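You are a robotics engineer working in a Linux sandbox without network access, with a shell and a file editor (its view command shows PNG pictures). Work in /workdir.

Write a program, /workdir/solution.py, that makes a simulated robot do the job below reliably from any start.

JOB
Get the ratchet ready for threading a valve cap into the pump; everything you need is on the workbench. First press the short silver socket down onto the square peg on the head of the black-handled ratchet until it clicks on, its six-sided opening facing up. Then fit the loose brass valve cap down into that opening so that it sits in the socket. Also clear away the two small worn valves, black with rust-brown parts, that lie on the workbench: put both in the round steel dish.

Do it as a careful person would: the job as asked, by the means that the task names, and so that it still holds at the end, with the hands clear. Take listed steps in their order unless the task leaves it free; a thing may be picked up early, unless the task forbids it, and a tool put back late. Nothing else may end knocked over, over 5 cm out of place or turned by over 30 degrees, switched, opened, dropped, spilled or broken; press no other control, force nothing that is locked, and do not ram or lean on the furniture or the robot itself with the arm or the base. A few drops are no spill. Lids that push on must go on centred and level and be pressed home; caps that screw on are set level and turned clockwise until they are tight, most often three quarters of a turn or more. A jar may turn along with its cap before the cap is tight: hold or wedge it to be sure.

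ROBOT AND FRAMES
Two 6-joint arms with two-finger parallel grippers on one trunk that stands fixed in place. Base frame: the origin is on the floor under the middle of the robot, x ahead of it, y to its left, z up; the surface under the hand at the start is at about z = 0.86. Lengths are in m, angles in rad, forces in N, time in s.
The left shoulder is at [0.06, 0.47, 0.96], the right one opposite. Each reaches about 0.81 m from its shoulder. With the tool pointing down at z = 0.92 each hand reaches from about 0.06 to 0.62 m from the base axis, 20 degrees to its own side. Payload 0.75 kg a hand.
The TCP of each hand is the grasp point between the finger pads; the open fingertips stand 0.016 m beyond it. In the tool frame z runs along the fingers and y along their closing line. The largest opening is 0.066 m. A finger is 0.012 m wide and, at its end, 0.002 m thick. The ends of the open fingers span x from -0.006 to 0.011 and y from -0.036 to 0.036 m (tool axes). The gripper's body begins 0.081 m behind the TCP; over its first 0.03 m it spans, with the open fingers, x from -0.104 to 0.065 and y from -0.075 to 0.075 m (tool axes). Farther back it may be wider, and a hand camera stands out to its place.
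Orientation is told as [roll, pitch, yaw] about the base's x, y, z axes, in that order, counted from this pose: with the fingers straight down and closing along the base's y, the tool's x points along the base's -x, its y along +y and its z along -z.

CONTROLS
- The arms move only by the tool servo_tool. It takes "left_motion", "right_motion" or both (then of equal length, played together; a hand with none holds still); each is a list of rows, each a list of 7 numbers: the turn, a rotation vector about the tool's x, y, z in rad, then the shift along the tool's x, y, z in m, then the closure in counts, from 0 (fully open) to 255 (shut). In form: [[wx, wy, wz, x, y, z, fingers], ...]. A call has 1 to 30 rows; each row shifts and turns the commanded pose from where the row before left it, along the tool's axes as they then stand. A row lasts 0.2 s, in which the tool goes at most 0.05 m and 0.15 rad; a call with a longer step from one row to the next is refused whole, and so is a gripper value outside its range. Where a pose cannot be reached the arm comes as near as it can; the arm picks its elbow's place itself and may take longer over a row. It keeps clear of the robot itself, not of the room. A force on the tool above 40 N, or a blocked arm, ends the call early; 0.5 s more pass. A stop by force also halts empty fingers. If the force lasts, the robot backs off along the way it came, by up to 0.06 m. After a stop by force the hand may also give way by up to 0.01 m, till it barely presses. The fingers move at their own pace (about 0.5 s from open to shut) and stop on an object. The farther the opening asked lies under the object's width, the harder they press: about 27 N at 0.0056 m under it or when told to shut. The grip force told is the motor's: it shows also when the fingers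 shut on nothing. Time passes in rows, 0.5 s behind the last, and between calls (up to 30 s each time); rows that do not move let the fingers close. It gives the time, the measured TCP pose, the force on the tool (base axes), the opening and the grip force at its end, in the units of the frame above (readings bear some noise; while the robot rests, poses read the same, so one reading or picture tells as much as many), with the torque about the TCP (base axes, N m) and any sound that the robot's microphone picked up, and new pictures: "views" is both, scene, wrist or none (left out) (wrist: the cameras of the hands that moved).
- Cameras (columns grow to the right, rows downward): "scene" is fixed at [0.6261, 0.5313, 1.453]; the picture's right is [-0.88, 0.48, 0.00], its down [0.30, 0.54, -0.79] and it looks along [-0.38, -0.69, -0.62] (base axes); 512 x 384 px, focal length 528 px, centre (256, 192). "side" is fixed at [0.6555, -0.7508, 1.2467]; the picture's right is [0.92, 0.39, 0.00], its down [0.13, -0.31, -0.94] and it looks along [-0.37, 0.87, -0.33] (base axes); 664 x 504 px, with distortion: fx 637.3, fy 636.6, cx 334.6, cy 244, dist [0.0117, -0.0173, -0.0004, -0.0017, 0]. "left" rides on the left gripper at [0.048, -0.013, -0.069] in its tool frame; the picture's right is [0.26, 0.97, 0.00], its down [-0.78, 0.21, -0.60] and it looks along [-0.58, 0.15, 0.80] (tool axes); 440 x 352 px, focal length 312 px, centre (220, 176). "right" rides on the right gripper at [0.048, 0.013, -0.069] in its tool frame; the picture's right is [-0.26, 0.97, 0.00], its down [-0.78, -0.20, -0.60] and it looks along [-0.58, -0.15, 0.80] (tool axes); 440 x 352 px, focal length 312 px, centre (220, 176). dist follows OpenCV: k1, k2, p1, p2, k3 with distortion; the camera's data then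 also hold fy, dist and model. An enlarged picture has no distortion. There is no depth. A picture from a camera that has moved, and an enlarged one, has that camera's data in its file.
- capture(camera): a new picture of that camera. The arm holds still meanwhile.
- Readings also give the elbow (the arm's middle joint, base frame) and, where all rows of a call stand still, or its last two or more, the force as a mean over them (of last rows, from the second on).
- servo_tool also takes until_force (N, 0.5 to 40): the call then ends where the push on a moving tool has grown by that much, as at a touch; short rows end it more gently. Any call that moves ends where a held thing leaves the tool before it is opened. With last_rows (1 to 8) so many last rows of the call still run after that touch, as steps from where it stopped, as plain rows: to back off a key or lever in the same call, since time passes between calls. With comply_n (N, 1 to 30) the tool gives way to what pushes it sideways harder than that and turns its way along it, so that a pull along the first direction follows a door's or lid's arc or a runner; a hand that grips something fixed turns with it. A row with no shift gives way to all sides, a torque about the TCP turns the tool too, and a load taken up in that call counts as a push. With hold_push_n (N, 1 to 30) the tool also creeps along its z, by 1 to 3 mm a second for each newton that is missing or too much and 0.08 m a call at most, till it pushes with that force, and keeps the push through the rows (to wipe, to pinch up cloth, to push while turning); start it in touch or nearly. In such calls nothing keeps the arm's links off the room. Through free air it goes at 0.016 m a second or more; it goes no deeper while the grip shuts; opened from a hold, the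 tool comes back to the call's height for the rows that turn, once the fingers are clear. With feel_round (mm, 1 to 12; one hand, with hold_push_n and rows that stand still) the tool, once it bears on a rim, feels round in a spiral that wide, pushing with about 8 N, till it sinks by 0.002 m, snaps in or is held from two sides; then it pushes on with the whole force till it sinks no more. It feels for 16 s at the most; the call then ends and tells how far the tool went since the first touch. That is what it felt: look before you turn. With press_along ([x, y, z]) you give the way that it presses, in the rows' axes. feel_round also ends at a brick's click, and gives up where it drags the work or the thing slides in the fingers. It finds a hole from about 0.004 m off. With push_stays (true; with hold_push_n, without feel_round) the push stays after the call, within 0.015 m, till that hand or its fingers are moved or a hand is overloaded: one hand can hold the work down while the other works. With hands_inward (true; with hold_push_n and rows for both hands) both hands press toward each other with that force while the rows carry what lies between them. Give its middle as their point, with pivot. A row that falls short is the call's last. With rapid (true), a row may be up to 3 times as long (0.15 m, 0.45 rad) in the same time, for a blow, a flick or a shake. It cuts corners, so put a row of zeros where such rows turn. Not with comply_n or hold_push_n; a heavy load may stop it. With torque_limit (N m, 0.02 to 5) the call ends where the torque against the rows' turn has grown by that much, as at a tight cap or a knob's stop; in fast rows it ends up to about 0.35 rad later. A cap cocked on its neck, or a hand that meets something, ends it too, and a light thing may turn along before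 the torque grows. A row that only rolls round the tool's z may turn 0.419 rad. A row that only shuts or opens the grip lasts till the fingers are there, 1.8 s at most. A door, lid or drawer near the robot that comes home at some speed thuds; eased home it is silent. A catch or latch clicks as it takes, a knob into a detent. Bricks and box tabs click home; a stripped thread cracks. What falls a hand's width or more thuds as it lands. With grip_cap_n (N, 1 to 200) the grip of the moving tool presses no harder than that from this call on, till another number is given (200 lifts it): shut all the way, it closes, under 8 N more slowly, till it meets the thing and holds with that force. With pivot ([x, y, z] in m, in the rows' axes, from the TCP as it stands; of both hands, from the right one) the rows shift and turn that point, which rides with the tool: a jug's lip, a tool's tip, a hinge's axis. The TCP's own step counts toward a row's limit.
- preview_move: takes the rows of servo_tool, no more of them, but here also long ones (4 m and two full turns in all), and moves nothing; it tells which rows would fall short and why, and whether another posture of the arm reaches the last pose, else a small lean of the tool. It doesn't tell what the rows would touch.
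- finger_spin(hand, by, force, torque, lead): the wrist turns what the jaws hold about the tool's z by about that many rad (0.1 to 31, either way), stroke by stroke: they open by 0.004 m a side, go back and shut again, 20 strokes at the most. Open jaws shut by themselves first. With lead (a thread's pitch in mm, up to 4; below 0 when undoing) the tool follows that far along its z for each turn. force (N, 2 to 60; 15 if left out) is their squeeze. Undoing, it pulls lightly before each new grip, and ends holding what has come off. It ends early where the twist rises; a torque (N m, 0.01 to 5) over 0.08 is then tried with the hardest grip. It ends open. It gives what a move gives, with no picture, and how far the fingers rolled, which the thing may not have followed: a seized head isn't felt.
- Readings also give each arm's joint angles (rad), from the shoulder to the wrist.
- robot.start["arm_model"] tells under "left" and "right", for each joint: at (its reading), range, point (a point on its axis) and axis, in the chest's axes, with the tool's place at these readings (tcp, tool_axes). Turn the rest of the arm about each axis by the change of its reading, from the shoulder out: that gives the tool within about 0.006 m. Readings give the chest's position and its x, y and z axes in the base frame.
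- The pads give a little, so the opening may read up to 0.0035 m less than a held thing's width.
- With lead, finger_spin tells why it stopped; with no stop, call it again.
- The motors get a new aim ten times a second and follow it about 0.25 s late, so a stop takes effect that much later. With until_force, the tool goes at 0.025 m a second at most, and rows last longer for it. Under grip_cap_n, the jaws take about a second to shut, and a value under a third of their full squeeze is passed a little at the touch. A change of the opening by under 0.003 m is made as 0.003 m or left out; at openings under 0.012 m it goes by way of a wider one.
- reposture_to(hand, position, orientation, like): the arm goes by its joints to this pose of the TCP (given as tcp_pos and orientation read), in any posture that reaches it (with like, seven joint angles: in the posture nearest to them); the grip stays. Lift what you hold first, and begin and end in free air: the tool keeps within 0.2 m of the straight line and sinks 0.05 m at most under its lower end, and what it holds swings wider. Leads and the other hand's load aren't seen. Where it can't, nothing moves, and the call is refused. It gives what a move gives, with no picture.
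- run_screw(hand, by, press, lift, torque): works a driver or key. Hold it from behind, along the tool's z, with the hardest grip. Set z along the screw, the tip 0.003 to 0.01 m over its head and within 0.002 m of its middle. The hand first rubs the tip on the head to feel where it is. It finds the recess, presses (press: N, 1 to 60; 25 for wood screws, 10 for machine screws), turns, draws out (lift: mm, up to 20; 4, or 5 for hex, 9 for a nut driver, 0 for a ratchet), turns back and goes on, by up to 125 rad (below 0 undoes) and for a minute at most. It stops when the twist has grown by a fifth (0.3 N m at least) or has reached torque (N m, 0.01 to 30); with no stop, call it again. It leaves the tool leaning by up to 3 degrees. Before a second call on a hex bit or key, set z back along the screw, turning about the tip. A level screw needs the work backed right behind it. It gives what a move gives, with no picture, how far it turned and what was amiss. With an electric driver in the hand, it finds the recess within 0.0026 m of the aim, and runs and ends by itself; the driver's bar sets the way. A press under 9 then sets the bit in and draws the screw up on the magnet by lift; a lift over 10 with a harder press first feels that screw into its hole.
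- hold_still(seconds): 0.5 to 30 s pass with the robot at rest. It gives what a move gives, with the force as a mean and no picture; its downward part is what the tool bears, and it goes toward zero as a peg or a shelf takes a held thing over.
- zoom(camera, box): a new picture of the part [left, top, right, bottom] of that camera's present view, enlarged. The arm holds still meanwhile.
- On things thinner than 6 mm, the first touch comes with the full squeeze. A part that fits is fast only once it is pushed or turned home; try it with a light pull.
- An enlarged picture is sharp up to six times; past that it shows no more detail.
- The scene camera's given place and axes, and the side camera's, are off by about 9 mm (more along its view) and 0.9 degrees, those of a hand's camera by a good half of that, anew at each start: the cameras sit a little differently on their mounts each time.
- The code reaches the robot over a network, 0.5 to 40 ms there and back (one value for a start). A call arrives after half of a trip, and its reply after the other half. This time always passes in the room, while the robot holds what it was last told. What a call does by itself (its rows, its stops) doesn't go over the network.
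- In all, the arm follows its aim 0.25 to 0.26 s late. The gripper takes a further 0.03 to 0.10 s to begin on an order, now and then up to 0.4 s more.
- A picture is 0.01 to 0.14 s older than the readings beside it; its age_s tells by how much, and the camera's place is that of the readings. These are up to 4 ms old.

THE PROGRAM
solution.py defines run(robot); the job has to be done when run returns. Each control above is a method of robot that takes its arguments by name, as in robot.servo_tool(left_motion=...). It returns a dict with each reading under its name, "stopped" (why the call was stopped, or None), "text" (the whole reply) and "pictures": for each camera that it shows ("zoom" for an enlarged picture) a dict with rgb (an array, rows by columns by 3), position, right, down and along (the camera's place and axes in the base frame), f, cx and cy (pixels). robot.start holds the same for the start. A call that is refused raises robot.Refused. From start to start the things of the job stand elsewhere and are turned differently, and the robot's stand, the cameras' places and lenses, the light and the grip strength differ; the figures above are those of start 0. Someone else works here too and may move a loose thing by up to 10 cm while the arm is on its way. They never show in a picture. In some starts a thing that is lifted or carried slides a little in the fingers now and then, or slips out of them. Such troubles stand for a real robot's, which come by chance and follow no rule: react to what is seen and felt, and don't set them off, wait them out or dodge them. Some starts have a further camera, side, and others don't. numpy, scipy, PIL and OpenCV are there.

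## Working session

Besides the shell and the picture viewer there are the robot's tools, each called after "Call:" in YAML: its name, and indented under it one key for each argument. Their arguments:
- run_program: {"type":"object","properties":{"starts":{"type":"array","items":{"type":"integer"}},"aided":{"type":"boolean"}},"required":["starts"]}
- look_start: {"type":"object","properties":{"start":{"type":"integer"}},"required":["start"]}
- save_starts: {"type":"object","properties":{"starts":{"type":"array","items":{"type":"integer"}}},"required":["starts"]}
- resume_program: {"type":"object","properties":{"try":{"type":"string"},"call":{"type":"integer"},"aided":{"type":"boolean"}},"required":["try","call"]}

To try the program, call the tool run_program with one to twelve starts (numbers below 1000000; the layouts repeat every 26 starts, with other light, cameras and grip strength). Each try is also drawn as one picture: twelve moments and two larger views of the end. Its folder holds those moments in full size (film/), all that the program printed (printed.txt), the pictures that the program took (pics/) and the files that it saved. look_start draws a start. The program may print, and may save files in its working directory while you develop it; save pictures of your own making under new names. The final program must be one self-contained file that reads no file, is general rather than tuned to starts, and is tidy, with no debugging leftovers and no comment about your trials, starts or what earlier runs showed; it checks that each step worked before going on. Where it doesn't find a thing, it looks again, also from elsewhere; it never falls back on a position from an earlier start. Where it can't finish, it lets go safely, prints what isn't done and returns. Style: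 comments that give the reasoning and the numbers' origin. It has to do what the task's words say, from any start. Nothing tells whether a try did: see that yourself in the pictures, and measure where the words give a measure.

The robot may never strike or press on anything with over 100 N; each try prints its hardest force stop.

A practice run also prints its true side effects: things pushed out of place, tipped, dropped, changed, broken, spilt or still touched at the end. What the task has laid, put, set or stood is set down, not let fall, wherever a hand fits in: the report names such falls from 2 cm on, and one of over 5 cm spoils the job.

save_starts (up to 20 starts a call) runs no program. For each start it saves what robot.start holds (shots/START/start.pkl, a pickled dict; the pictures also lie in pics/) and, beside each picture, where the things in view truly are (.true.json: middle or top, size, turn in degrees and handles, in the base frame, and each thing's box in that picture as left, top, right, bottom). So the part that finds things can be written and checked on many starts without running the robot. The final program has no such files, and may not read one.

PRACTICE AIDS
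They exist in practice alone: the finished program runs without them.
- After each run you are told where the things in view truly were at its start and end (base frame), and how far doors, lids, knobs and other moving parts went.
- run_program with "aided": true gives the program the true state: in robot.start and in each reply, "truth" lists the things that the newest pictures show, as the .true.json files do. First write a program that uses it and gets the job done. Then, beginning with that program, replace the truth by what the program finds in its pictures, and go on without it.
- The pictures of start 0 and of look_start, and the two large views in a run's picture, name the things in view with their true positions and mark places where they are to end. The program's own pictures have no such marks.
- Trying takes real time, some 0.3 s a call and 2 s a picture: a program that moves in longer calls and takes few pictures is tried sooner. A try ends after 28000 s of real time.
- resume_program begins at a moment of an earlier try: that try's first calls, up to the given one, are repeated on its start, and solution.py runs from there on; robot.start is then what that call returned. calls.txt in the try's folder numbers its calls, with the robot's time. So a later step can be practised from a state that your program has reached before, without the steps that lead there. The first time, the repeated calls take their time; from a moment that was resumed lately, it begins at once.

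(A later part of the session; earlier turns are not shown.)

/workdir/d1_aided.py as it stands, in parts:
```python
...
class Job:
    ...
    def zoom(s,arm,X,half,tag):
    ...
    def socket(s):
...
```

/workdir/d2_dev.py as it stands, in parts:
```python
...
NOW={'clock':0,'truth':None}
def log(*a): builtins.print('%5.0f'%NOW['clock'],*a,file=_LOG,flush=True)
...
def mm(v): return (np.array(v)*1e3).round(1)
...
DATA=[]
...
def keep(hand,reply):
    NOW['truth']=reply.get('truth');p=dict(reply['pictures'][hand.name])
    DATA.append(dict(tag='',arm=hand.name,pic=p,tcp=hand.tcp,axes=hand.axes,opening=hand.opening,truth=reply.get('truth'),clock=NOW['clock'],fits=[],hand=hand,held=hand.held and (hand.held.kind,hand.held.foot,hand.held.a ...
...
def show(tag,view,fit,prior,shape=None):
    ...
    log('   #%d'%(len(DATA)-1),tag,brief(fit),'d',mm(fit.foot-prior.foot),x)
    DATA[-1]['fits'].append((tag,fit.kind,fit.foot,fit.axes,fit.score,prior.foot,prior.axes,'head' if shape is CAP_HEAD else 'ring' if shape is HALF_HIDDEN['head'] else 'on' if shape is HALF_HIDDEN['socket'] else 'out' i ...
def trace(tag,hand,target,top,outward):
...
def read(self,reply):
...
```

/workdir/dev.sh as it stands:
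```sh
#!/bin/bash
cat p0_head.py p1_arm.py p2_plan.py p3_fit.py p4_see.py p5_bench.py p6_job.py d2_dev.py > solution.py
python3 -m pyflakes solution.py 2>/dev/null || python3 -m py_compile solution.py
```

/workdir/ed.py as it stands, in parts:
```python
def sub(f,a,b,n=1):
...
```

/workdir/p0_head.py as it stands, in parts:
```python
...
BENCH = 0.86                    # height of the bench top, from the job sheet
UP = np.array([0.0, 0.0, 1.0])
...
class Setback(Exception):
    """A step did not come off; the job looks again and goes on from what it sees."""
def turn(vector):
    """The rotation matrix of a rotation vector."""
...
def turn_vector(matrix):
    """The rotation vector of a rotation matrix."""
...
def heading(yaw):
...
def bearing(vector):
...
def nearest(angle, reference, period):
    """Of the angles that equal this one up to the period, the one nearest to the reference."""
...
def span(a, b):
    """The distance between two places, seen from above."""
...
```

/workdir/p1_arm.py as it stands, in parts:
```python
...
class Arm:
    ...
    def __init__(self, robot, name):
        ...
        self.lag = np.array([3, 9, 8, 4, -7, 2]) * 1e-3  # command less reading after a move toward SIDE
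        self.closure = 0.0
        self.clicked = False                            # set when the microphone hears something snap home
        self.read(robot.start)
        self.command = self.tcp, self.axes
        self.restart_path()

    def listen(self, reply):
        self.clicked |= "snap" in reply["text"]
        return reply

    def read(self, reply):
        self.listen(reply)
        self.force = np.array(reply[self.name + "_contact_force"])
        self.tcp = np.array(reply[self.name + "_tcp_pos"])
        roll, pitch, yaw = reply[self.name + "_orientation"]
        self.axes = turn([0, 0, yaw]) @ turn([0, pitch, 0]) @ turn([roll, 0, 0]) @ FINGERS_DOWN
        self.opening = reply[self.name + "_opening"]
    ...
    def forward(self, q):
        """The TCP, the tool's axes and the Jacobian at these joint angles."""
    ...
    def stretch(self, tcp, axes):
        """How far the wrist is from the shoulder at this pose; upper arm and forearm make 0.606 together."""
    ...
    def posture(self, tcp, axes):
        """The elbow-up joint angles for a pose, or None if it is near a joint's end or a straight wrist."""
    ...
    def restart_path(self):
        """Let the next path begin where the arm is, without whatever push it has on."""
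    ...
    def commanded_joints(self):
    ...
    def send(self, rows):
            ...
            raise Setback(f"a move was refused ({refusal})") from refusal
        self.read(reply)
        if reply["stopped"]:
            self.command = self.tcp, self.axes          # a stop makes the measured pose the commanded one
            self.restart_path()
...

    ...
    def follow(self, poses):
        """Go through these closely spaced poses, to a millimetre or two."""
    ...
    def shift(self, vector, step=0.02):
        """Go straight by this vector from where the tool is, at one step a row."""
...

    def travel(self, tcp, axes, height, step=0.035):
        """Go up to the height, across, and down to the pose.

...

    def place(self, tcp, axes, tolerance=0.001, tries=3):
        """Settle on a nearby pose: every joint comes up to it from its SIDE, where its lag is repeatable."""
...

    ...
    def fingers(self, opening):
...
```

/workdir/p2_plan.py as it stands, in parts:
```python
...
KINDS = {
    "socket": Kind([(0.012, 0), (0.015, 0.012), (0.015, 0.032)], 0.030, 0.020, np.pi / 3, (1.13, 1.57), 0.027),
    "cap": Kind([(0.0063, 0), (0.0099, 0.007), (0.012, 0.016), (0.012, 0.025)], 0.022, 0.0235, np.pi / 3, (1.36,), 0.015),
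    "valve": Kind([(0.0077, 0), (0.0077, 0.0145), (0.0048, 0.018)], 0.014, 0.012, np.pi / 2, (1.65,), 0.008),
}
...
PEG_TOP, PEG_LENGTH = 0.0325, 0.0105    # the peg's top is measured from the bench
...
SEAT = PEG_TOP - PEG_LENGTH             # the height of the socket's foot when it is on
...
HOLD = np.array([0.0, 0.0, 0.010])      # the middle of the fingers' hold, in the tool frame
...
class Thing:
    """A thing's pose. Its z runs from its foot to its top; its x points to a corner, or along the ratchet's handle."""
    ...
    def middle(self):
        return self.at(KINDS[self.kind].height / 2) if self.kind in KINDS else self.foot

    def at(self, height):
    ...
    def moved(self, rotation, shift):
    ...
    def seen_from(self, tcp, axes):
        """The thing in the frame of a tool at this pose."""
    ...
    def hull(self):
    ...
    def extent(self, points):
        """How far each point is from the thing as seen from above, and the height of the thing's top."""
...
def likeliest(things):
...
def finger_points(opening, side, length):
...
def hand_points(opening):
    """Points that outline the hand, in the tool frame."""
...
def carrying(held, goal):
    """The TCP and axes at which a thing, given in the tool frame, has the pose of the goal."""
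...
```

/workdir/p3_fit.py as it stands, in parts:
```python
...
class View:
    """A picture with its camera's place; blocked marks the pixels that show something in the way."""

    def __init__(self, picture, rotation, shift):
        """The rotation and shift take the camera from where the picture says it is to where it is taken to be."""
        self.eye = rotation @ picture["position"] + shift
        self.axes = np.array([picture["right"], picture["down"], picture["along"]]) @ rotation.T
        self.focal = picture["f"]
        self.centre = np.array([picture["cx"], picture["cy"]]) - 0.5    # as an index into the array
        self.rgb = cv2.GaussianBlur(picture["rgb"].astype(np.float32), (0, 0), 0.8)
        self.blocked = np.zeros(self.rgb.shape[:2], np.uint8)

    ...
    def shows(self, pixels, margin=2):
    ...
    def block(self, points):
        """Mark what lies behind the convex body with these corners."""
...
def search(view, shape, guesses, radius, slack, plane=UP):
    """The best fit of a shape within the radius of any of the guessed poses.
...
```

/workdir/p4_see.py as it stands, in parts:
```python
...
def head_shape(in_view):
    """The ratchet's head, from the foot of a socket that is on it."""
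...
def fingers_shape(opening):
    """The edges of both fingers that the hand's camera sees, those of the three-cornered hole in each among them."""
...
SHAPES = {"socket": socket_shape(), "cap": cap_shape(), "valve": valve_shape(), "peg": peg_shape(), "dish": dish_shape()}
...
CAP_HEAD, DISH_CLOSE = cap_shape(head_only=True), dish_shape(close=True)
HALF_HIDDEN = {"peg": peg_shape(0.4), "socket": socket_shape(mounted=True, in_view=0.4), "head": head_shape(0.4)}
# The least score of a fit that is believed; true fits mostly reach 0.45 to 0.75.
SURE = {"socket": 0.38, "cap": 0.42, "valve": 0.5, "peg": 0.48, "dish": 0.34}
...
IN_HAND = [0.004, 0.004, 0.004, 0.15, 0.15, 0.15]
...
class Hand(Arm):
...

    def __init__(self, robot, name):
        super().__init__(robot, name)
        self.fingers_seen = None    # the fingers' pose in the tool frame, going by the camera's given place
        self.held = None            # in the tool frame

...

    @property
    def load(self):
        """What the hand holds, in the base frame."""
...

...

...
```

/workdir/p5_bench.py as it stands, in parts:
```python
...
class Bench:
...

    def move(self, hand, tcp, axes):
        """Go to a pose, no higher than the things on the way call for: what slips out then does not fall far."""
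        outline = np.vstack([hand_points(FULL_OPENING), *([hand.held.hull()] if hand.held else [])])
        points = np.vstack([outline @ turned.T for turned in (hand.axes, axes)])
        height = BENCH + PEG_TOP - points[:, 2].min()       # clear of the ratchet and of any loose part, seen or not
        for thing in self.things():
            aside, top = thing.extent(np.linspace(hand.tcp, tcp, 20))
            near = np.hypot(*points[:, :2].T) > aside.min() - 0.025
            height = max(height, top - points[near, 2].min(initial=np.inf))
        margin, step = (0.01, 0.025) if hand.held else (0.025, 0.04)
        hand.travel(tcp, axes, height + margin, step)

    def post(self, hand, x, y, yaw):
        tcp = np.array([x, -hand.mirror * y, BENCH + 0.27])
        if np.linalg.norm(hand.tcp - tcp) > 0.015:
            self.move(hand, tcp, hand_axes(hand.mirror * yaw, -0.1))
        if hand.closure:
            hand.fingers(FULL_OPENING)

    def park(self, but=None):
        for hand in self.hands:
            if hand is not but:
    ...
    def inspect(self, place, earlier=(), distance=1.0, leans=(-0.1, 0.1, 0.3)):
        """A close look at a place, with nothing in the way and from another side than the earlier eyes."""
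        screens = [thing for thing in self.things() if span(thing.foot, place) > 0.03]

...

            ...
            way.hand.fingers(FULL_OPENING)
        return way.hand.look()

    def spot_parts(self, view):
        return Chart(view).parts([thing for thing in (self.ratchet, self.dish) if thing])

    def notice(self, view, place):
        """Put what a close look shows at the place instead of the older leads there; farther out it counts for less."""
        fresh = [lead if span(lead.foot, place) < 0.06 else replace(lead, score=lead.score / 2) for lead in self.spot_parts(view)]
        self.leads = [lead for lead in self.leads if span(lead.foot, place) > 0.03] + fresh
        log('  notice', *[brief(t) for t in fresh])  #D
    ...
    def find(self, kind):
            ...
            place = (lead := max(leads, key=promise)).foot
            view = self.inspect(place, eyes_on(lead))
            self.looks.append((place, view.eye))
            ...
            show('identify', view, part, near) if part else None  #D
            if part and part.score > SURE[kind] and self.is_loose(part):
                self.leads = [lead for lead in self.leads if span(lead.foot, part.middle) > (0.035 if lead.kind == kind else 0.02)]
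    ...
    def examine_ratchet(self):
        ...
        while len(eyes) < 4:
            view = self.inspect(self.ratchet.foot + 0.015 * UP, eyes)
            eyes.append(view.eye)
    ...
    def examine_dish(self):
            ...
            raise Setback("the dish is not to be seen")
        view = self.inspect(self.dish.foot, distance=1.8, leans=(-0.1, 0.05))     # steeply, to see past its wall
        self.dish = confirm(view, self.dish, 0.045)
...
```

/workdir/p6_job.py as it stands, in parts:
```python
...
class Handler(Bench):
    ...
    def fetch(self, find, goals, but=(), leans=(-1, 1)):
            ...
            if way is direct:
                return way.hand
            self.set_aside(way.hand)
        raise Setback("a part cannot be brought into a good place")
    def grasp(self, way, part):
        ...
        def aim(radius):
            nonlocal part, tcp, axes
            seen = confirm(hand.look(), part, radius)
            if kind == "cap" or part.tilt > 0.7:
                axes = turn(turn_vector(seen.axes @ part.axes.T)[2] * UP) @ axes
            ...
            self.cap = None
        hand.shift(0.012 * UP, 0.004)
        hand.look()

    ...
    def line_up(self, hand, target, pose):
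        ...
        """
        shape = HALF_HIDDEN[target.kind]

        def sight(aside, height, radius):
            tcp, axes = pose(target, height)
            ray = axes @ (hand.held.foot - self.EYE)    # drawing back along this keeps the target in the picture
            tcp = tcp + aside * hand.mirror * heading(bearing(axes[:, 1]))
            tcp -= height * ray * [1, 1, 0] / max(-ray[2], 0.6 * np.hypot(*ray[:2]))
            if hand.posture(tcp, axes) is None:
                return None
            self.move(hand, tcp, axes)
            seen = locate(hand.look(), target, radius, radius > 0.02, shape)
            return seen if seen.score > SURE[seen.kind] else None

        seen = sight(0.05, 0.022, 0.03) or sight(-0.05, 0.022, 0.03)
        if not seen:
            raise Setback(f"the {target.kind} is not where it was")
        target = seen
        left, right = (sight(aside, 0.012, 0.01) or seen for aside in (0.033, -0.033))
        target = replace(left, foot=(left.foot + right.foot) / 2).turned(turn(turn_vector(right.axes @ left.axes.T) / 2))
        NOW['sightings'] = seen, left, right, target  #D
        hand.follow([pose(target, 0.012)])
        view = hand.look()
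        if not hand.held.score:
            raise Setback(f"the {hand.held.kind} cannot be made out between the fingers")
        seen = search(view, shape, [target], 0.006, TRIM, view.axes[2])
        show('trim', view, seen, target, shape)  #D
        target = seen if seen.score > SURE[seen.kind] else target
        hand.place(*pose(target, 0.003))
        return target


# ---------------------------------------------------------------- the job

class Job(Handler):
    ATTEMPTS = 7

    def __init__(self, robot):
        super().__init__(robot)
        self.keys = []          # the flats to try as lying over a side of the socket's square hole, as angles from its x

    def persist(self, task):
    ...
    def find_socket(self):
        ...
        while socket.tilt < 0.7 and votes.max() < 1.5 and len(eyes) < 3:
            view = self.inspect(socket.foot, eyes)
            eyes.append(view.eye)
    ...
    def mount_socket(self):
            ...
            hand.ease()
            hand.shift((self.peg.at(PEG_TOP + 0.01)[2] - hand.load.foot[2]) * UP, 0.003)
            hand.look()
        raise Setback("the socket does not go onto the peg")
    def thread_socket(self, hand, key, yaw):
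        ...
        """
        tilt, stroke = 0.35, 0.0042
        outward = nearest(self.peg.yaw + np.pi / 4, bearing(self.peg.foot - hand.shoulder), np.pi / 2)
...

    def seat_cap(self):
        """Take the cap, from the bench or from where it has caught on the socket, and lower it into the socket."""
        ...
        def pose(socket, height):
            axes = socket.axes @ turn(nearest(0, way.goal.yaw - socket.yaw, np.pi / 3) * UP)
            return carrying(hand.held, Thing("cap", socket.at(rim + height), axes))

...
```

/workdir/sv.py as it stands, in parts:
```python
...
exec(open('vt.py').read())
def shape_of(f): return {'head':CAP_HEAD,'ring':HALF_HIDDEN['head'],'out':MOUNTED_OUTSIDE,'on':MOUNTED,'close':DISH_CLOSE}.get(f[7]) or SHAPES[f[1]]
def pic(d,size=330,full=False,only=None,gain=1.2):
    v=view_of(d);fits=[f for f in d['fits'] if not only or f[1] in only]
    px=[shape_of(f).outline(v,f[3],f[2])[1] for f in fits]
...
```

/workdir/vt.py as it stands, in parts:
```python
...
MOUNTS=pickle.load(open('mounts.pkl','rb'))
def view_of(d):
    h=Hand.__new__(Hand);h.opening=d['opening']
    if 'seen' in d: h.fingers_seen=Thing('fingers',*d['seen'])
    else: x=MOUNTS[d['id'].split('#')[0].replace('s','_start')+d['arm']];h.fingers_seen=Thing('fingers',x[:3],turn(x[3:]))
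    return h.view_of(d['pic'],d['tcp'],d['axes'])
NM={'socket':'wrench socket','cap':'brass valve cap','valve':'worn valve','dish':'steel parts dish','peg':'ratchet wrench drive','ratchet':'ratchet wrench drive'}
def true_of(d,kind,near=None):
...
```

View /workdir/m.png

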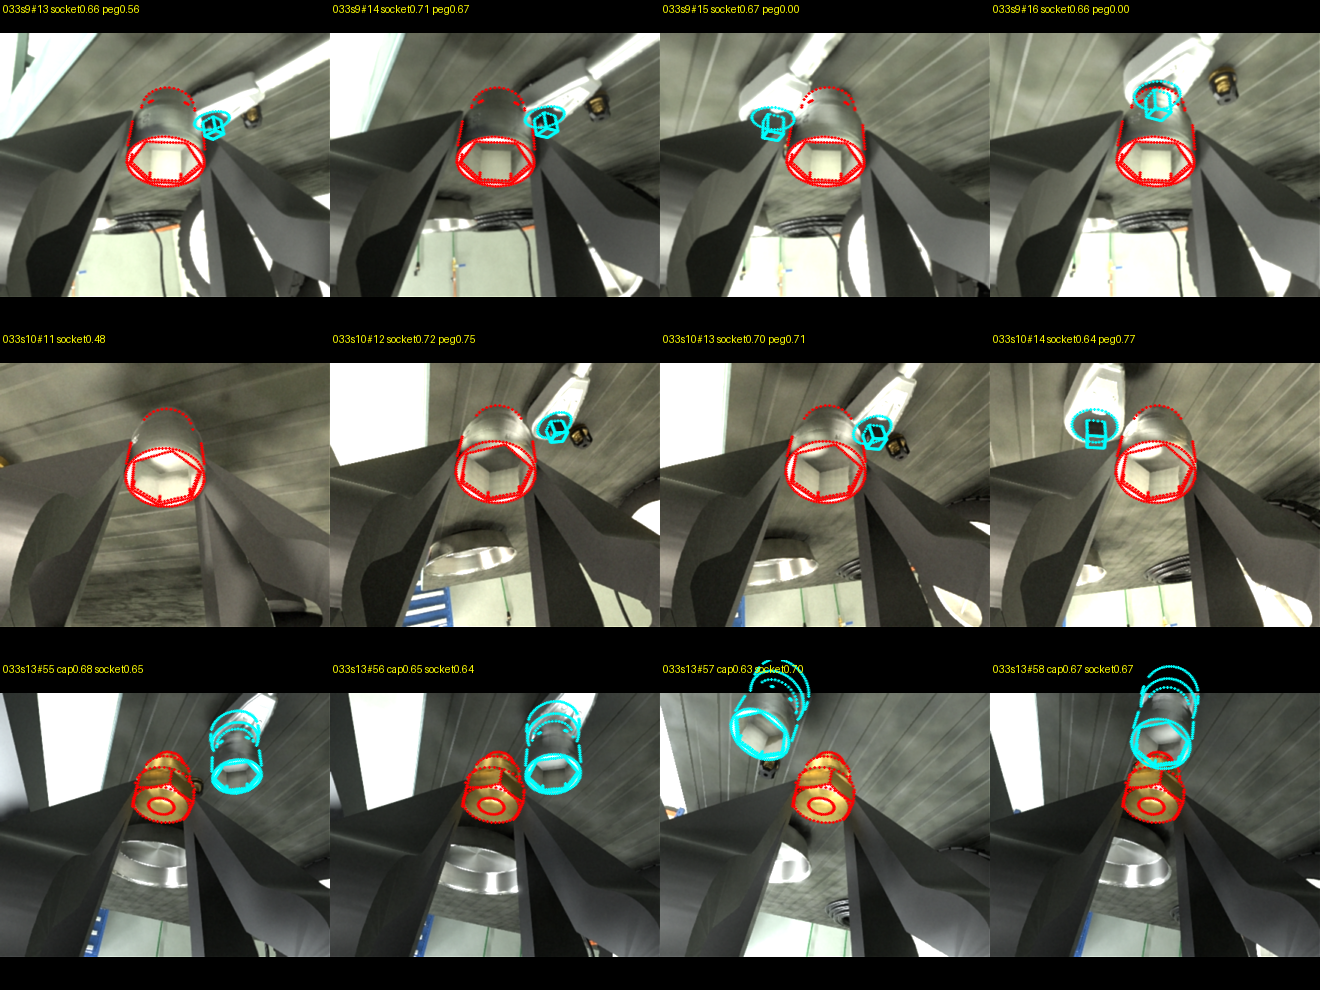

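```bash
cd /workdir && cat > e1.py <<'EOF'
from ed import *
# ---- arm
block('p1_arm.py','    def travel(self','    def place(self','''    def route(self, tcp, axes, step, bow):
        """The poses on the way to this one, along a line whose middle is bowed out by the given vector.

        The tool turns on it as it would with all joints moving evenly, which keeps the wrist off its ends.
        """
        goal = self.posture(tcp, axes)
        if goal is None:
            raise Setback("a pose is out of reach")
        parts = 1 + int(max(np.linalg.norm(tcp - self.tcp) / step, np.abs(goal - self.q).max() / 0.12))
        return [(self.tcp + part * (tcp - self.tcp) + np.sin(np.pi * part) * bow, self.forward(self.q + part * (goal - self.q))[1])
                for part in np.arange(1, parts + 1) / parts]

    def travel(self, route, height):
        """Go up to the height, along the route but no lower than that, and down to its end."""
        if self.tcp[2] < height - 0.004:
            self.shift((height - self.tcp[2]) * UP)
        self.restart_path()
        self.follow([(np.r_[tcp[:2], max(tcp[2], height)], axes) for tcp, axes in route])
        if route[-1][0][2] < height - 0.002:
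            self.shift(route[-1][0] - self.tcp)

''')
sub('p1_arm.py','''                break
        self.restart_path()

    def lower(self, tcp, axes, beyond):
        """Go straight down to the pose and up to so far beyond it, until what is underneath holds the tool back."""
        self.restart_path()
        for height in np.arange(self.tcp[2] - tcp[2] - 0.004, -beyond - 0.004, -0.004):
            height = max(height, -beyond)
            self.follow([(tcp + (height + step) * UP, axes) for step in (0.002, 0)])
            if self.tcp[2] - tcp[2] > height + 0.003:
                break
''','''                break
        self.wanted, self.offset = q, self.commanded_joints() - q      # a path from here reverses no joint needlessly

    def lower(self, tcp, axes, beyond=0.0, step=0.004):
        """Go straight down to the pose and so far beyond it, unless the tool is held back; tell whether it was."""
        start = self.forward(self.wanted)[0][2] - tcp[2]
        for height in np.linspace(start, -beyond, 2 + int(max(0.0, start + beyond) / step))[1:]:
            self.follow([(tcp + (height + part * step) * UP, axes) for part in (0.4, 0)])
            if self.tcp[2] - tcp[2] > height + 0.003:       # in free air it keeps within 2 mm
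                return True
        return False
''')
sub('p1_arm.py','''        self.read(reply)
        if reply["stopped"]:''','''        self.read(reply)
        self.at_rest = False
        if reply["stopped"]:''')
sub('p1_arm.py','''        self.closure = 0.0
''','''        self.closure = 0.0
        self.at_rest = True
''')
# ---- view
sub('p3_fit.py','''    def __init__(self, picture, rotation, shift):
        """The rotation and shift take the camera from where the picture says it is to where it is taken to be."""
''','''    def __init__(self, picture, rotation=np.eye(3), shift=0.0, focal=np.inf):
        """The rotation and shift correct the camera's given place; the picture is shrunk to the focal length."""
        rows, columns, _ = picture["rgb"].shape
        steps = int(np.clip(np.round(focal / picture["f"] * 88), 22, 88))     # 88 steps keep both sides whole numbers
        scale = steps / 88
        rgb = cv2.resize(picture["rgb"].astype(np.float32), (round(columns * scale), round(rows * scale)), interpolation=cv2.INTER_AREA)
''')
sub('p3_fit.py','''        self.focal = picture["f"]
        self.centre = np.array([picture["cx"], picture["cy"]]) - 0.5    # as an index into the array
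        self.rgb = cv2.GaussianBlur(picture["rgb"].astype(np.float32), (0, 0), 0.8)
''','''        self.focal = scale * picture["f"]
        self.centre = scale * np.array([picture["cx"], picture["cy"]]) - 0.5    # as an index into the array
        self.rgb = cv2.GaussianBlur(rgb, (0, 0), 0.8)
''')
sub('p2_plan.py','''if self.kind in KINDS else self.foot
''','''if self.kind in KINDS else self.at(SEAT)
''')
# ---- hand
block('p4_see.py','    def __init__(self, robot, name):\n        super().__init__(robot, name)\n        self.fingers_seen','    @property\n    def load(self)','''    DETAIL = 3000       # pixels to the metre at which outlines are fitted

    def __init__(self, robot, name):
        super().__init__(robot, name)
        self.camera = None          # a picture with its camera's place in the tool frame
        self.fingers_seen = None    # the fingers' pose in the tool frame, going by that place
        self.held = None            # in the tool frame

    def picture(self, box=None):
        """A picture is older than the pose that comes with it, so the soft arm is first left to come to rest."""
        if not self.at_rest:
            self.read(self.robot.hold_still(seconds=0.5))
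            self.at_rest = True
        reply = self.listen(self.robot.zoom(camera=self.name, box=box) if box else self.robot.capture(camera=self.name))
        keep(self, reply)  #D
        return reply["pictures"]["zoom" if box else self.name]

    def calibrate(self, pictures):
        """Find how the camera sits on its mount, from where it sees the open fingers.

        The pictures, the last of them from the present pose, are averaged: the fingers stay and the rest fades.
        """
        last = pictures[-1]
        self.camera = {**last, **{name: last[name] @ self.axes for name in ("right", "down", "along")},
                       "position": (last["position"] - self.tcp) @ self.axes,
                       "rgb": np.exp(np.mean([np.log(picture["rgb"] + 10.0) for picture in pictures], axis=0)) - 10}
        view = View(self.camera)
        guesses = [Thing("fingers", view.axes[2] * depth) for depth in np.arange(-0.018, 0.02, 0.003)]
        fit = search(view, fingers_shape(self.opening), guesses, 0.016, [0.02] * 3 + [0.008] * 3, view.axes[2])
        log('calib', self.name, mm(fit.foot), round(fit.score, 2))  #D
        if self.fingers_seen is None or fit.score > self.fingers_seen.score:
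            self.fingers_seen = fit

    def view_of(self, picture, tcp, axes, focal=np.inf, masks_load=True):
        """The view of a picture taken at this pose, with the camera placed so that it sees the fingers where they are."""
        rotation = axes @ self.fingers_seen.axes.T @ axes.T
        view = View(picture, rotation, tcp - rotation @ (tcp + axes @ self.fingers_seen.foot), focal)
        for side in (-1, 1):
            view.block(finger_points(self.opening, side, 0.052) @ axes.T + tcp)
        if self.held and masks_load:
            view.block(self.held.moved(axes, tcp).hull())
        return view

    def outlook(self):
        """What a picture would take in, in the tool frame."""
        return self.view_of(self.camera, np.zeros(3), np.eye(3))

    def look(self):
        return self.view_of(self.picture(), self.tcp, self.axes)

    def close_up(self, thing, doubt, masks_load=True):
        """An enlarged view of a thing whose place is in so much doubt: that is sharper, and glares less."""
        outlook, middle = self.outlook(), (thing.middle - self.tcp) @ self.axes
        size, depth = np.array(outlook.blocked.shape[::-1]), max(outlook.depth(middle), 0.05)
        half = size / 2 * min(1, 2 * (0.024 + doubt) * outlook.focal / depth / size[1])    # no part is over 48 mm across
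        centre = np.clip(outlook.pixels(middle), half, size - half)
        picture = self.picture(np.r_[centre - half, centre + half].round(2).clip(0, [*size, *size]).tolist())
        DATA[-1]['depth'] = depth  #D
        return self.view_of(picture, self.tcp, self.axes, self.DETAIL * depth, masks_load)

    def measure_load(self):
        """Fit the load near its last pose; unless that is plainly right, wherever it may have slid, and then close in."""
        if self.held.kind == "valve":       # too little of a valve shows between the fingers
            return
        # Degrees about the tool's x, about the fingers' closing line and about the load's own axis; mm along the view.
        narrow = [-6, 0, 6], [-10, 0, 10], [0], [-4, 0, 4]
        wide = [-12, 0, 12], range(-90, 91, 15), [-20, 0, 20], [-4, 4]
        view = self.close_up(self.load, 0.008, masks_load=False)
        hold, fit = self.tcp + self.axes @ HOLD, replace(self.load, score=0.0)
        for spread, radius in (narrow, 0.008), (wide, 0.018), (narrow, 0.008), (narrow, 0.008):
            guesses = []
            for roll, pitch, spin, depth in product(*spread):
                rotation = turn(self.axes @ np.radians([roll, pitch, 0])) @ turn(np.radians(spin) * fit.axis)
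                guesses.append(fit.moved(rotation, hold - rotation @ hold + depth / 1000 * view.axes[2]))
            fit = likeliest([fit, search(view, SHAPES[fit.kind], guesses, radius, IN_HAND, view.axes[2])])
            if fit.score > 0.55:
                break
        show('load', view, fit, self.load)  #D
        self.load = fit if fit.score > SURE[fit.kind] else replace(self.load, score=0.0)

''')
sub('p4_see.py',', "head": head_shape(0.4)}','}')
# ---- bench
block('p5_bench.py','    def move(self','    def post(self','''    def move(self, hand, tcp, axes):
        """Go to a pose. A load is carried low, and round what is tall: if it slips out, it does not fall far."""
        outline = np.vstack([hand_points(hand.opening), *([hand.held.hull()] if hand.held else [])])
        margin, step, bows = (0.01, 0.025, (0, 0.06, -0.06)) if hand.held else (0.025, 0.04, (0,))
        near, far = min(0.28, hand.tcp[0], tcp[0]), max(0.46, hand.tcp[0], tcp[0])     # the bench's edge and the washer
        choices = []
        for bow in bows:
            route = hand.route(tcp, axes, step, bow * heading(bearing(tcp - hand.tcp) + np.pi / 2))
            points = np.vstack([outline @ turned.T + at * [1, 1, 0] for at, turned in route])
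            tops = np.full(len(points), BENCH + PEG_TOP)        # clears any loose part, seen or not
            for thing in self.things():
                aside, top = thing.extent(points)
                tops[aside < margin + 0.01] = tops[aside < margin + 0.01].clip(top + 0.01)
            height = (tops - points[:, 2]).max() + margin
            if not bow or all(near - 0.001 < at[0] < far + 0.001 and hand.stretch(np.r_[at[:2], height], turned) < 0.595
                              for at, turned in route):
                choices.append((max(height, hand.tcp[2], tcp[2]) + 0.1 * abs(bow), route, height))
        log('   move', [mm(c[0] - BENCH) for c in choices]) if hand.held else None  #D
        hand.travel(*min(choices, key=lambda choice: choice[0])[1:])

''')
sub('p5_bench.py','"""A close look at a place, with nothing in the way and from another side than the earlier eyes."""','"""Bring a hand\'s camera close to a place, with nothing in the way and on another side than the earlier eyes."""')
sub('p5_bench.py','''        return way.hand.look()

    def spot_parts(self, view):
        return Chart(view).parts([thing for thing in (self.ratchet, self.dish) if thing])
''','''        return way.hand
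''')
sub('p5_bench.py','''        fresh = [lead if span(lead.foot, place) < 0.06 else replace(lead, score=lead.score / 2) for lead in self.spot_parts(view)]
''','''        seen = Chart(view).parts([thing for thing in (self.ratchet, self.dish) if thing])
        fresh = [lead if span(lead.foot, place) < 0.06 else replace(lead, score=lead.score / 2) for lead in seen]
''')
block('p5_bench.py','            view = self.inspect(place, eyes_on(lead))','            if part and part.score','''            hand = self.inspect(place, eyes_on(lead))
            view = hand.look()
            self.looks.append((place, view.eye))
            near = likeliest(t for t in self.notice(view, place) if t.kind == kind and self.is_loose(t) and span(t.foot, place) < 0.06)
            if not near:
                continue
            view = hand.close_up(near, 0.015)
            part = identify(view, kind, near.foot)
            show('identify', view, part, near)  #D
''')
sub('p5_bench.py','if part and part.score > SURE','if part.score > SURE')
sub('p5_bench.py','view = self.inspect(self.ratchet.foot + 0.015 * UP, eyes)','view = self.inspect(self.ratchet.foot + 0.015 * UP, eyes).close_up(self.ratchet, 0.04)')
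sub('p5_bench.py','leans=(-0.1, 0.05))     # steeply','leans=(-0.1, 0.05)).look()      # steeply')
# ---- job
sub('p6_job.py','seen = confirm(hand.look(), part, radius)','seen = confirm(hand.close_up(part, radius), part, radius)')
sub('p6_job.py','''        hand.shift(0.012 * UP, 0.004)
        hand.look()''','''        hand.shift(0.012 * UP, 0.004)
        hand.measure_load()''')
sub('p6_job.py','''        hand.look()
        goal = hand.load''','''        hand.measure_load()
        goal = hand.load''')
sub('p6_job.py','view = self.inspect(socket.foot, eyes)','view = self.inspect(socket.foot, eyes).close_up(socket, 0.02)')
sub('p6_job.py',''' * UP, 0.003)
            hand.look()''',''' * UP, 0.003)
            hand.measure_load()''')
sub('p6_job.py',''' * UP, 0.004)
            hand.look()''',''' * UP, 0.004)
            hand.measure_load()''')
block('p6_job.py','        shape = HALF_HIDDEN[target.kind]\n','# ---------------------------------------------------------------- the job','''        shape = HALF_HIDDEN[target.kind]

        def vantage(offsets):
            """The first of these offsets (aside, back, up) from which the most of the target shows, and its pose."""
            outlook, choices = hand.outlook(), []
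            for aside, back, height in offsets:
                tcp, axes = pose(target, height)
                across = heading(bearing(axes[:, 1]))
                tcp = tcp + aside * across + back * np.cross(UP, across)
                there = target.seen_from(tcp, axes)
                pixels = shape.outline(outlook, there.axes, there.foot)[1]
                shown = outlook.shows(pixels[:, None] + [(-8, 0), (8, 0), (0, -8), (0, 8)]).mean()     # 8 pixels for errors
                if hand.posture(tcp, axes) is not None:
                    choices.append((shown - 8 * np.linalg.norm([aside, back, height]), aside, tcp, axes))
            return max(choices, key=lambda choice: choice[0], default=None)

        def sight(offsets, radius, travel):
            choice = vantage(offsets)
            if not choice:
                return None
            _, aside, tcp, axes = choice
            log('    vantage', mm(tcp - pose(target, 0)[0]), round(choice[0], 2))  #D
            self.move(hand, tcp, axes) if travel else hand.shift(tcp - hand.tcp, 0.015)
            hand.measure_load()
            seen = locate(hand.close_up(target, radius), target, radius, radius > 0.02, shape)
            NOW['sightings'].append(seen)  #D
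            return seen if seen.score > SURE[seen.kind] else None

        NOW['sightings'] = []  #D
        backs = np.arange(-0.02, 0.031, 0.005)
        seen = (sight(product([0.045, 0.055], backs, [0.025]), 0.03, True)
                or sight(product([-0.045, -0.055], backs, [0.025]), 0.03, True))
        if not seen:
            raise Setback(f"the {target.kind} is not where it was")
        target = seen
        left, right = (sight(product(side * np.arange(0.02, 0.046, 0.005), backs, [0.012]), 0.01, False) or seen for side in (1, -1))
        target = replace(left, foot=(left.foot + right.foot) / 2).turned(turn(turn_vector(right.axes @ left.axes.T) / 2))
        NOW['sightings'].append(target)  #D
        sight(product([0], backs, np.arange(0.012, 0.04, 0.004)), 0.008, False)
        hand.follow([pose(target, 0.012)])
        hand.measure_load()
        if not hand.held.score:
            raise Setback(f"the {hand.held.kind} cannot be made out between the fingers")
        view = hand.close_up(target, 0.008)
        seen = search(view, shape, [target], 0.006, TRIM, view.axes[2])
        show('trim', view, seen, target, shape)  #D
        target = seen if seen.score > SURE[seen.kind] else target
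        hand.place(*pose(target, 0.005))
        return target


''')
block('p6_job.py','        tilt, stroke = 0.35, 0.0042','    def seat_cap','''        tilt, stroke = 0.35, 0.0055
        outward = nearest(self.peg.yaw + np.pi / 4, bearing(self.peg.foot - hand.shoulder), np.pi / 2)

        def pose(peg, height, along=-stroke, share=1.0):
            diagonal = nearest(np.pi / 4, outward - peg.yaw, np.pi / 2)
            axes = turn(-share * tilt * heading(diagonal + np.pi / 2)) @ turn(nearest(-key, yaw - peg.yaw, np.pi / 2) * UP)
            foot = peg.at(PEG_TOP) + height * UP + along * heading(peg.yaw + diagonal)
            return carrying(hand.held, Thing("socket", foot, peg.axes @ axes))

        self.peg = peg = self.line_up(hand, self.peg, pose)
        self.ratchet = replace(self.ratchet, foot=np.r_[peg.foot[:2], BENCH])
        trace('hover', hand, peg, PEG_TOP, outward)  #D
        # The socket touches 1 mm down. It should slide with hardly any push, or it would drag the ratchet along.
        if hand.lower(*pose(peg, -0.002), step=0.0018):
            peg = replace(peg, foot=peg.foot + (hand.load.foot[2] + 0.001 - peg.at(PEG_TOP)[2]) * UP)
            log('     early touch')  #D
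        trace('touch', hand, peg, PEG_TOP, outward)  #D
        for part in np.arange(-3, 5).reshape(2, 4) / 4:
            hand.follow([pose(peg, -0.002, along) for along in stroke * part])
        trace('slid', hand, peg, PEG_TOP, outward)  #D
        for part in np.arange(11, -1, -1).reshape(4, 3) / 12:
            hand.follow([pose(peg, -0.008 + 0.004 * share, stroke, share) for share in part])
        hand.measure_load()
        trace('righted', hand, peg, PEG_TOP, outward)  #D
        view = hand.close_up(peg, 0.008)
        under = replace(peg, foot=np.r_[hand.load.foot[:2], peg.foot[2]])
        show('under', view, search(view, HALF_HIDDEN["peg"], [under], 0.008, TRIM, view.axes[2]), under, HALF_HIDDEN["peg"])  #D
        return hand.load.foot[2] < peg.at(PEG_TOP - 0.002)[2]

''')
sub('p6_job.py','Thing("cap", socket.at(rim + height), axes)','Thing("cap", socket.at(rim) + height * UP, axes)')
# ---- dev
sub('d2_dev.py',"NOW['truth']=reply.get('truth');p=dict(reply['pictures'][hand.name])","NOW['truth']=reply.get('truth');p=dict(reply['pictures'].get('zoom') or reply['pictures'][hand.name])")
sub('d2_dev.py',"'ring' if shape is HALF_HIDDEN['head'] else ","")
sub('sv.py',"'ring':HALF_HIDDEN['head'],","")
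sub('vt.py',"def view_of(d):\n    h=Hand.__new__(Hand);","def view_of(d,detail=None,mask=False):\n    h=Hand.__new__(Hand);h.held=d['held'] and Thing(*d['held']);")
sub('vt.py',"d['tcp'],d['axes'])\nNM","d['tcp'],d['axes'],(detail or Hand.DETAIL)*d['depth'] if 'depth' in d else np.inf,mask)\nNM")
sub('sv.py',"v=view_of(d);","v=view_of(d,1e9);")
EOF
python3 e1.py && ./dev.sh && python3 -c "import solution" && cat dev.sh
```

```text
#!/bin/bash
cat p0_head.py p1_arm.py p2_plan.py p3_fit.py p4_see.py p5_bench.py p6_job.py d2_dev.py > solution.py
python3 -m pyflakes solution.py 2>/dev/null || python3 -m py_compile solution.py
```

Call:
run_program:
  starts: [9,16]
  aided: true

```text
start 9: the program ran to its end; ended at 535 s after 461 calls; force stops 0; side effects: none; picture: runs/038_start9/film.png
truly, at the start (base frame, m): ratchet wrench drive middle [0.31, -0.008, 0.887], turned to -0.0 degrees (shut 0.0, open 360.0); brass valve cap middle [0.377, 0.239, 0.873], turned 103.0 degrees; wrench socket middle [0.444, 0.261, 0.876], turned -19.0 degrees; worn valve middle [0.351, -0.058, 0.869], turned 100.0 degrees; steel parts dish middle [0.363, -0.315, 0.881], turned 36.0 degrees; worn valve middle [0.352, 0.006, 0.869], turned 0.0 degrees; ratchet wrench reversing dial middle [0.31, -0.008, 0.863], turned to -0.0 degrees (shut 0.0, open 40.0); ratchet wrench middle [0.31, 0.103, 0.874], turned -90.0 degrees; coupler sleeve middle [0.568, 0.168, 1.209], slid to -0.0 (shut 0.0, open 0.005); flat screwdriver middle [0.502, 0.417, 0.87], turned 1.0 degrees; wheel middle [0.543, -0.134, 0.962], turned to -0.0 degrees (shut 0.0, open 360.0); off button middle [0.566, -0.162, 1.194], slid to -0.0 (shut 0.0, open 0.004); on button middle [0.566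, -0.162, 1.214], slid to -0.0 (shut 0.0, open 0.004); torque setting grip middle [0.399, 0.509, 0.874], turned to 0.0 degrees (shut 0.0, open 300.0); pressure knob middle [0.639, 0.168, 1.279], turned to 0.0 degrees (shut 0.0, open 330.0); relief valve middle [0.63, 0.011, 1.144], turned 0.0 degrees
truly, at the end (base frame, m): ratchet wrench drive middle [0.316, -0.015, 0.887], turned to 0.5 degrees (shut 0.0, open 360.0); brass valve cap middle [0.315, -0.013, 0.91], turned 96.0 degrees; wrench socket middle [0.316, -0.015, 0.898], turned -82.0 degrees; worn valve middle [0.338, -0.311, 0.883], turned 140.0 degrees; steel parts dish middle [0.363, -0.315, 0.881], turned 36.0 degrees; worn valve middle [0.387, -0.316, 0.883], turned 26.0 degrees; ratchet wrench middle [0.311, 0.096, 0.874], turned -88.0 degrees; off button middle [0.566, -0.162, 1.194], slid to -0.0 (shut 0.0, open 0.004); coupler sleeve middle [0.568, 0.168, 1.209], slid to -0.0 (shut 0.0, open 0.005); on button middle [0.566, -0.162, 1.214], slid to -0.0 (shut 0.0, open 0.004); flat screwdriver middle [0.502, 0.417, 0.87], turned 1.0 degrees; torque setting grip middle [0.399, 0.509, 0.874], turned to 0.0 degrees (shut 0.0, open 300.0); wheel middle [0.543, -0.134, 0.962], turned to -0.0 degrees (shut 0.0, open 360.0); warning tag middle [0.639, -0.306, 1.099], turned to -0.0 degrees (shut 0.0, open 80.0); ratchet wrench reversing dial middle [0.316, -0.015, 0.863], turned to 2.1 degrees (shut 0.0, open 40.0); long-nose pliers middle [0.403, 0.587, 0.866], turned 8.0 degrees
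truly, parts that move: ratchet wrench drive turns from 0 (shut) to 360 (open) degrees: -0 at the start, -0.1 to 0.5 on the way, 0.5 at the end; ratchet wrench reversing dial turns from 0 (shut) to 40 (open) degrees: -0 at the start, -0 to 2.1 on the way, 2.1 at the end; coupler sleeve slides from 0 (shut) to 5 (open) mm: -0 at the start, -0 to -0 on the way, -0 at the end; wheel turns from 0 (shut) to 360 (open) degrees: -0 at the start, -0 to -0 on the way, -0 at the end; off button slides from 0 (shut) to 4 (open) mm: -0 at the start, -0 to -0 on the way, -0 at the end; on button slides from 0 (shut) to 4 (open) mm: -0 at the start, -0 to -0 on the way, -0 at the end; torque setting grip turns from 0 (shut) to 300 (open) degrees: 0 at the start, 0 to 0 on the way, 0 at the end; pressure knob turns from 0 (shut) to 330 (open) degrees: 0 at the start, 0 to 0 on the way, 0 at the end
Looking again: the socket is not where it was.
While letting go: stopped in row 1 (left hand): the held thing left the tool; the commanded pose is now the measured one.
Looking again: stopped in row 5 (right hand): the held thing left the tool; the commanded pose is now the measured one.
Done: the socket has clicked on, the cap sits in it, and both valves are in the dish.

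start 16: the program ran to its end; ended at 777 s after 651 calls; force stops 0; side effects: none; picture: runs/038_start16/film.png
truly, at the start (base frame, m): ratchet wrench drive middle [0.31, -0.008, 0.887], turned to -0.0 degrees (shut 0.0, open 360.0); brass valve cap middle [0.399, 0.227, 0.873], turned 101.0 degrees; wrench socket middle [0.442, 0.043, 0.876], turned 62.0 degrees; worn valve middle [0.304, -0.082, 0.869], turned 170.0 degrees; steel parts dish middle [0.426, -0.219, 0.881], turned -5.0 degrees; worn valve middle [0.362, 0.006, 0.869], turned 140.0 degrees; ratchet wrench middle [0.31, 0.103, 0.874], turned -90.0 degrees; ratchet wrench reversing dial middle [0.31, -0.008, 0.863], turned to -0.0 degrees (shut 0.0, open 40.0); wheel middle [0.543, -0.134, 0.962], turned to -0.0 degrees (shut 0.0, open 360.0); off button middle [0.566, -0.162, 1.194], slid to -0.0 (shut 0.0, open 0.004); coupler sleeve middle [0.568, 0.168, 1.209], slid to -0.0 (shut 0.0, open 0.005); on button middle [0.566, -0.162, 1.214], slid to -0.0 (shut 0.0, open 0.004); brass blanking plug middle [0.635, 0.033, 1.208], turned 0.0 degrees; pressure knob middle [0.639, 0.168, 1.279], turned to 0.0 degrees (shut 0.0, open 330.0); flat screwdriver middle [0.502, 0.418, 0.87], turned 1.0 degrees
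truly, at the end (base frame, m): ratchet wrench drive middle [0.31, -0.009, 0.887], turned to 1.4 degrees (shut 0.0, open 360.0); brass valve cap middle [0.389, 0.123, 0.873], turned 7.0 degrees; wrench socket middle [0.31, -0.009, 0.898], turned 9.0 degrees; worn valve middle [0.418, -0.24, 0.883], turned 172.0 degrees; steel parts dish middle [0.426, -0.219, 0.881], turned -5.0 degrees; worn valve middle [0.415, -0.197, 0.883], turned -159.0 degrees; ratchet wrench middle [0.31, 0.102, 0.874], turned -90.0 degrees; coupler sleeve middle [0.568, 0.168, 1.209], slid to -0.0 (shut 0.0, open 0.005); off button middle [0.566, -0.162, 1.194], slid to -0.0 (shut 0.0, open 0.004); on button middle [0.566, -0.162, 1.214], slid to -0.0 (shut 0.0, open 0.004); flat screwdriver middle [0.502, 0.418, 0.87], turned 1.0 degrees; wheel middle [0.543, -0.134, 0.962], turned to -0.0 degrees (shut 0.0, open 360.0); torque setting grip middle [0.398, 0.509, 0.874], turned to 0.0 degrees (shut 0.0, open 300.0); ratchet wrench reversing dial middle [0.31, -0.009, 0.863], turned to 0.2 degrees (shut 0.0, open 40.0); pressure knob middle [0.639, 0.168, 1.279], turned to 0.0 degrees (shut 0.0, open 330.0); long-nose pliers middle [0.403, 0.587, 0.866], turned 8.0 degrees
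truly, parts that move: ratchet wrench drive turns from 0 (shut) to 360 (open) degrees: -0 at the start, -0.1 to 1.4 on the way, 1.4 at the end; ratchet wrench reversing dial turns from 0 (shut) to 40 (open) degrees: -0 at the start, -0 to 0.2 on the way, 0.2 at the end; wheel turns from 0 (shut) to 360 (open) degrees: -0 at the start, -0 to -0 on the way, -0 at the end; off button slides from 0 (shut) to 4 (open) mm: -0 at the start, -0 to -0 on the way, -0 at the end; coupler sleeve slides from 0 (shut) to 5 (open) mm: -0 at the start, -0 to -0 on the way, -0 at the end; on button slides from 0 (shut) to 4 (open) mm: -0 at the start, -0 to -0 on the way, -0 at the end; pressure knob turns from 0 (shut) to 330 (open) degrees: 0 at the start, 0 to 0 on the way, 0 at the end; torque setting grip turns from 0 (shut) to 300 (open) degrees: 0 at the start, 0 to 0 on the way, 0 at the end
Looking again: the cap is not where it was.
Looking again: the socket is not where it was.
Looking again: the socket is not where it was.
Looking again: the socket is not where it was.
Looking again: the socket is not where it was.
Looking again: the socket is not where it was.
Looking again: the socket is not where it was.
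Not done: the cap is not in the socket.
```

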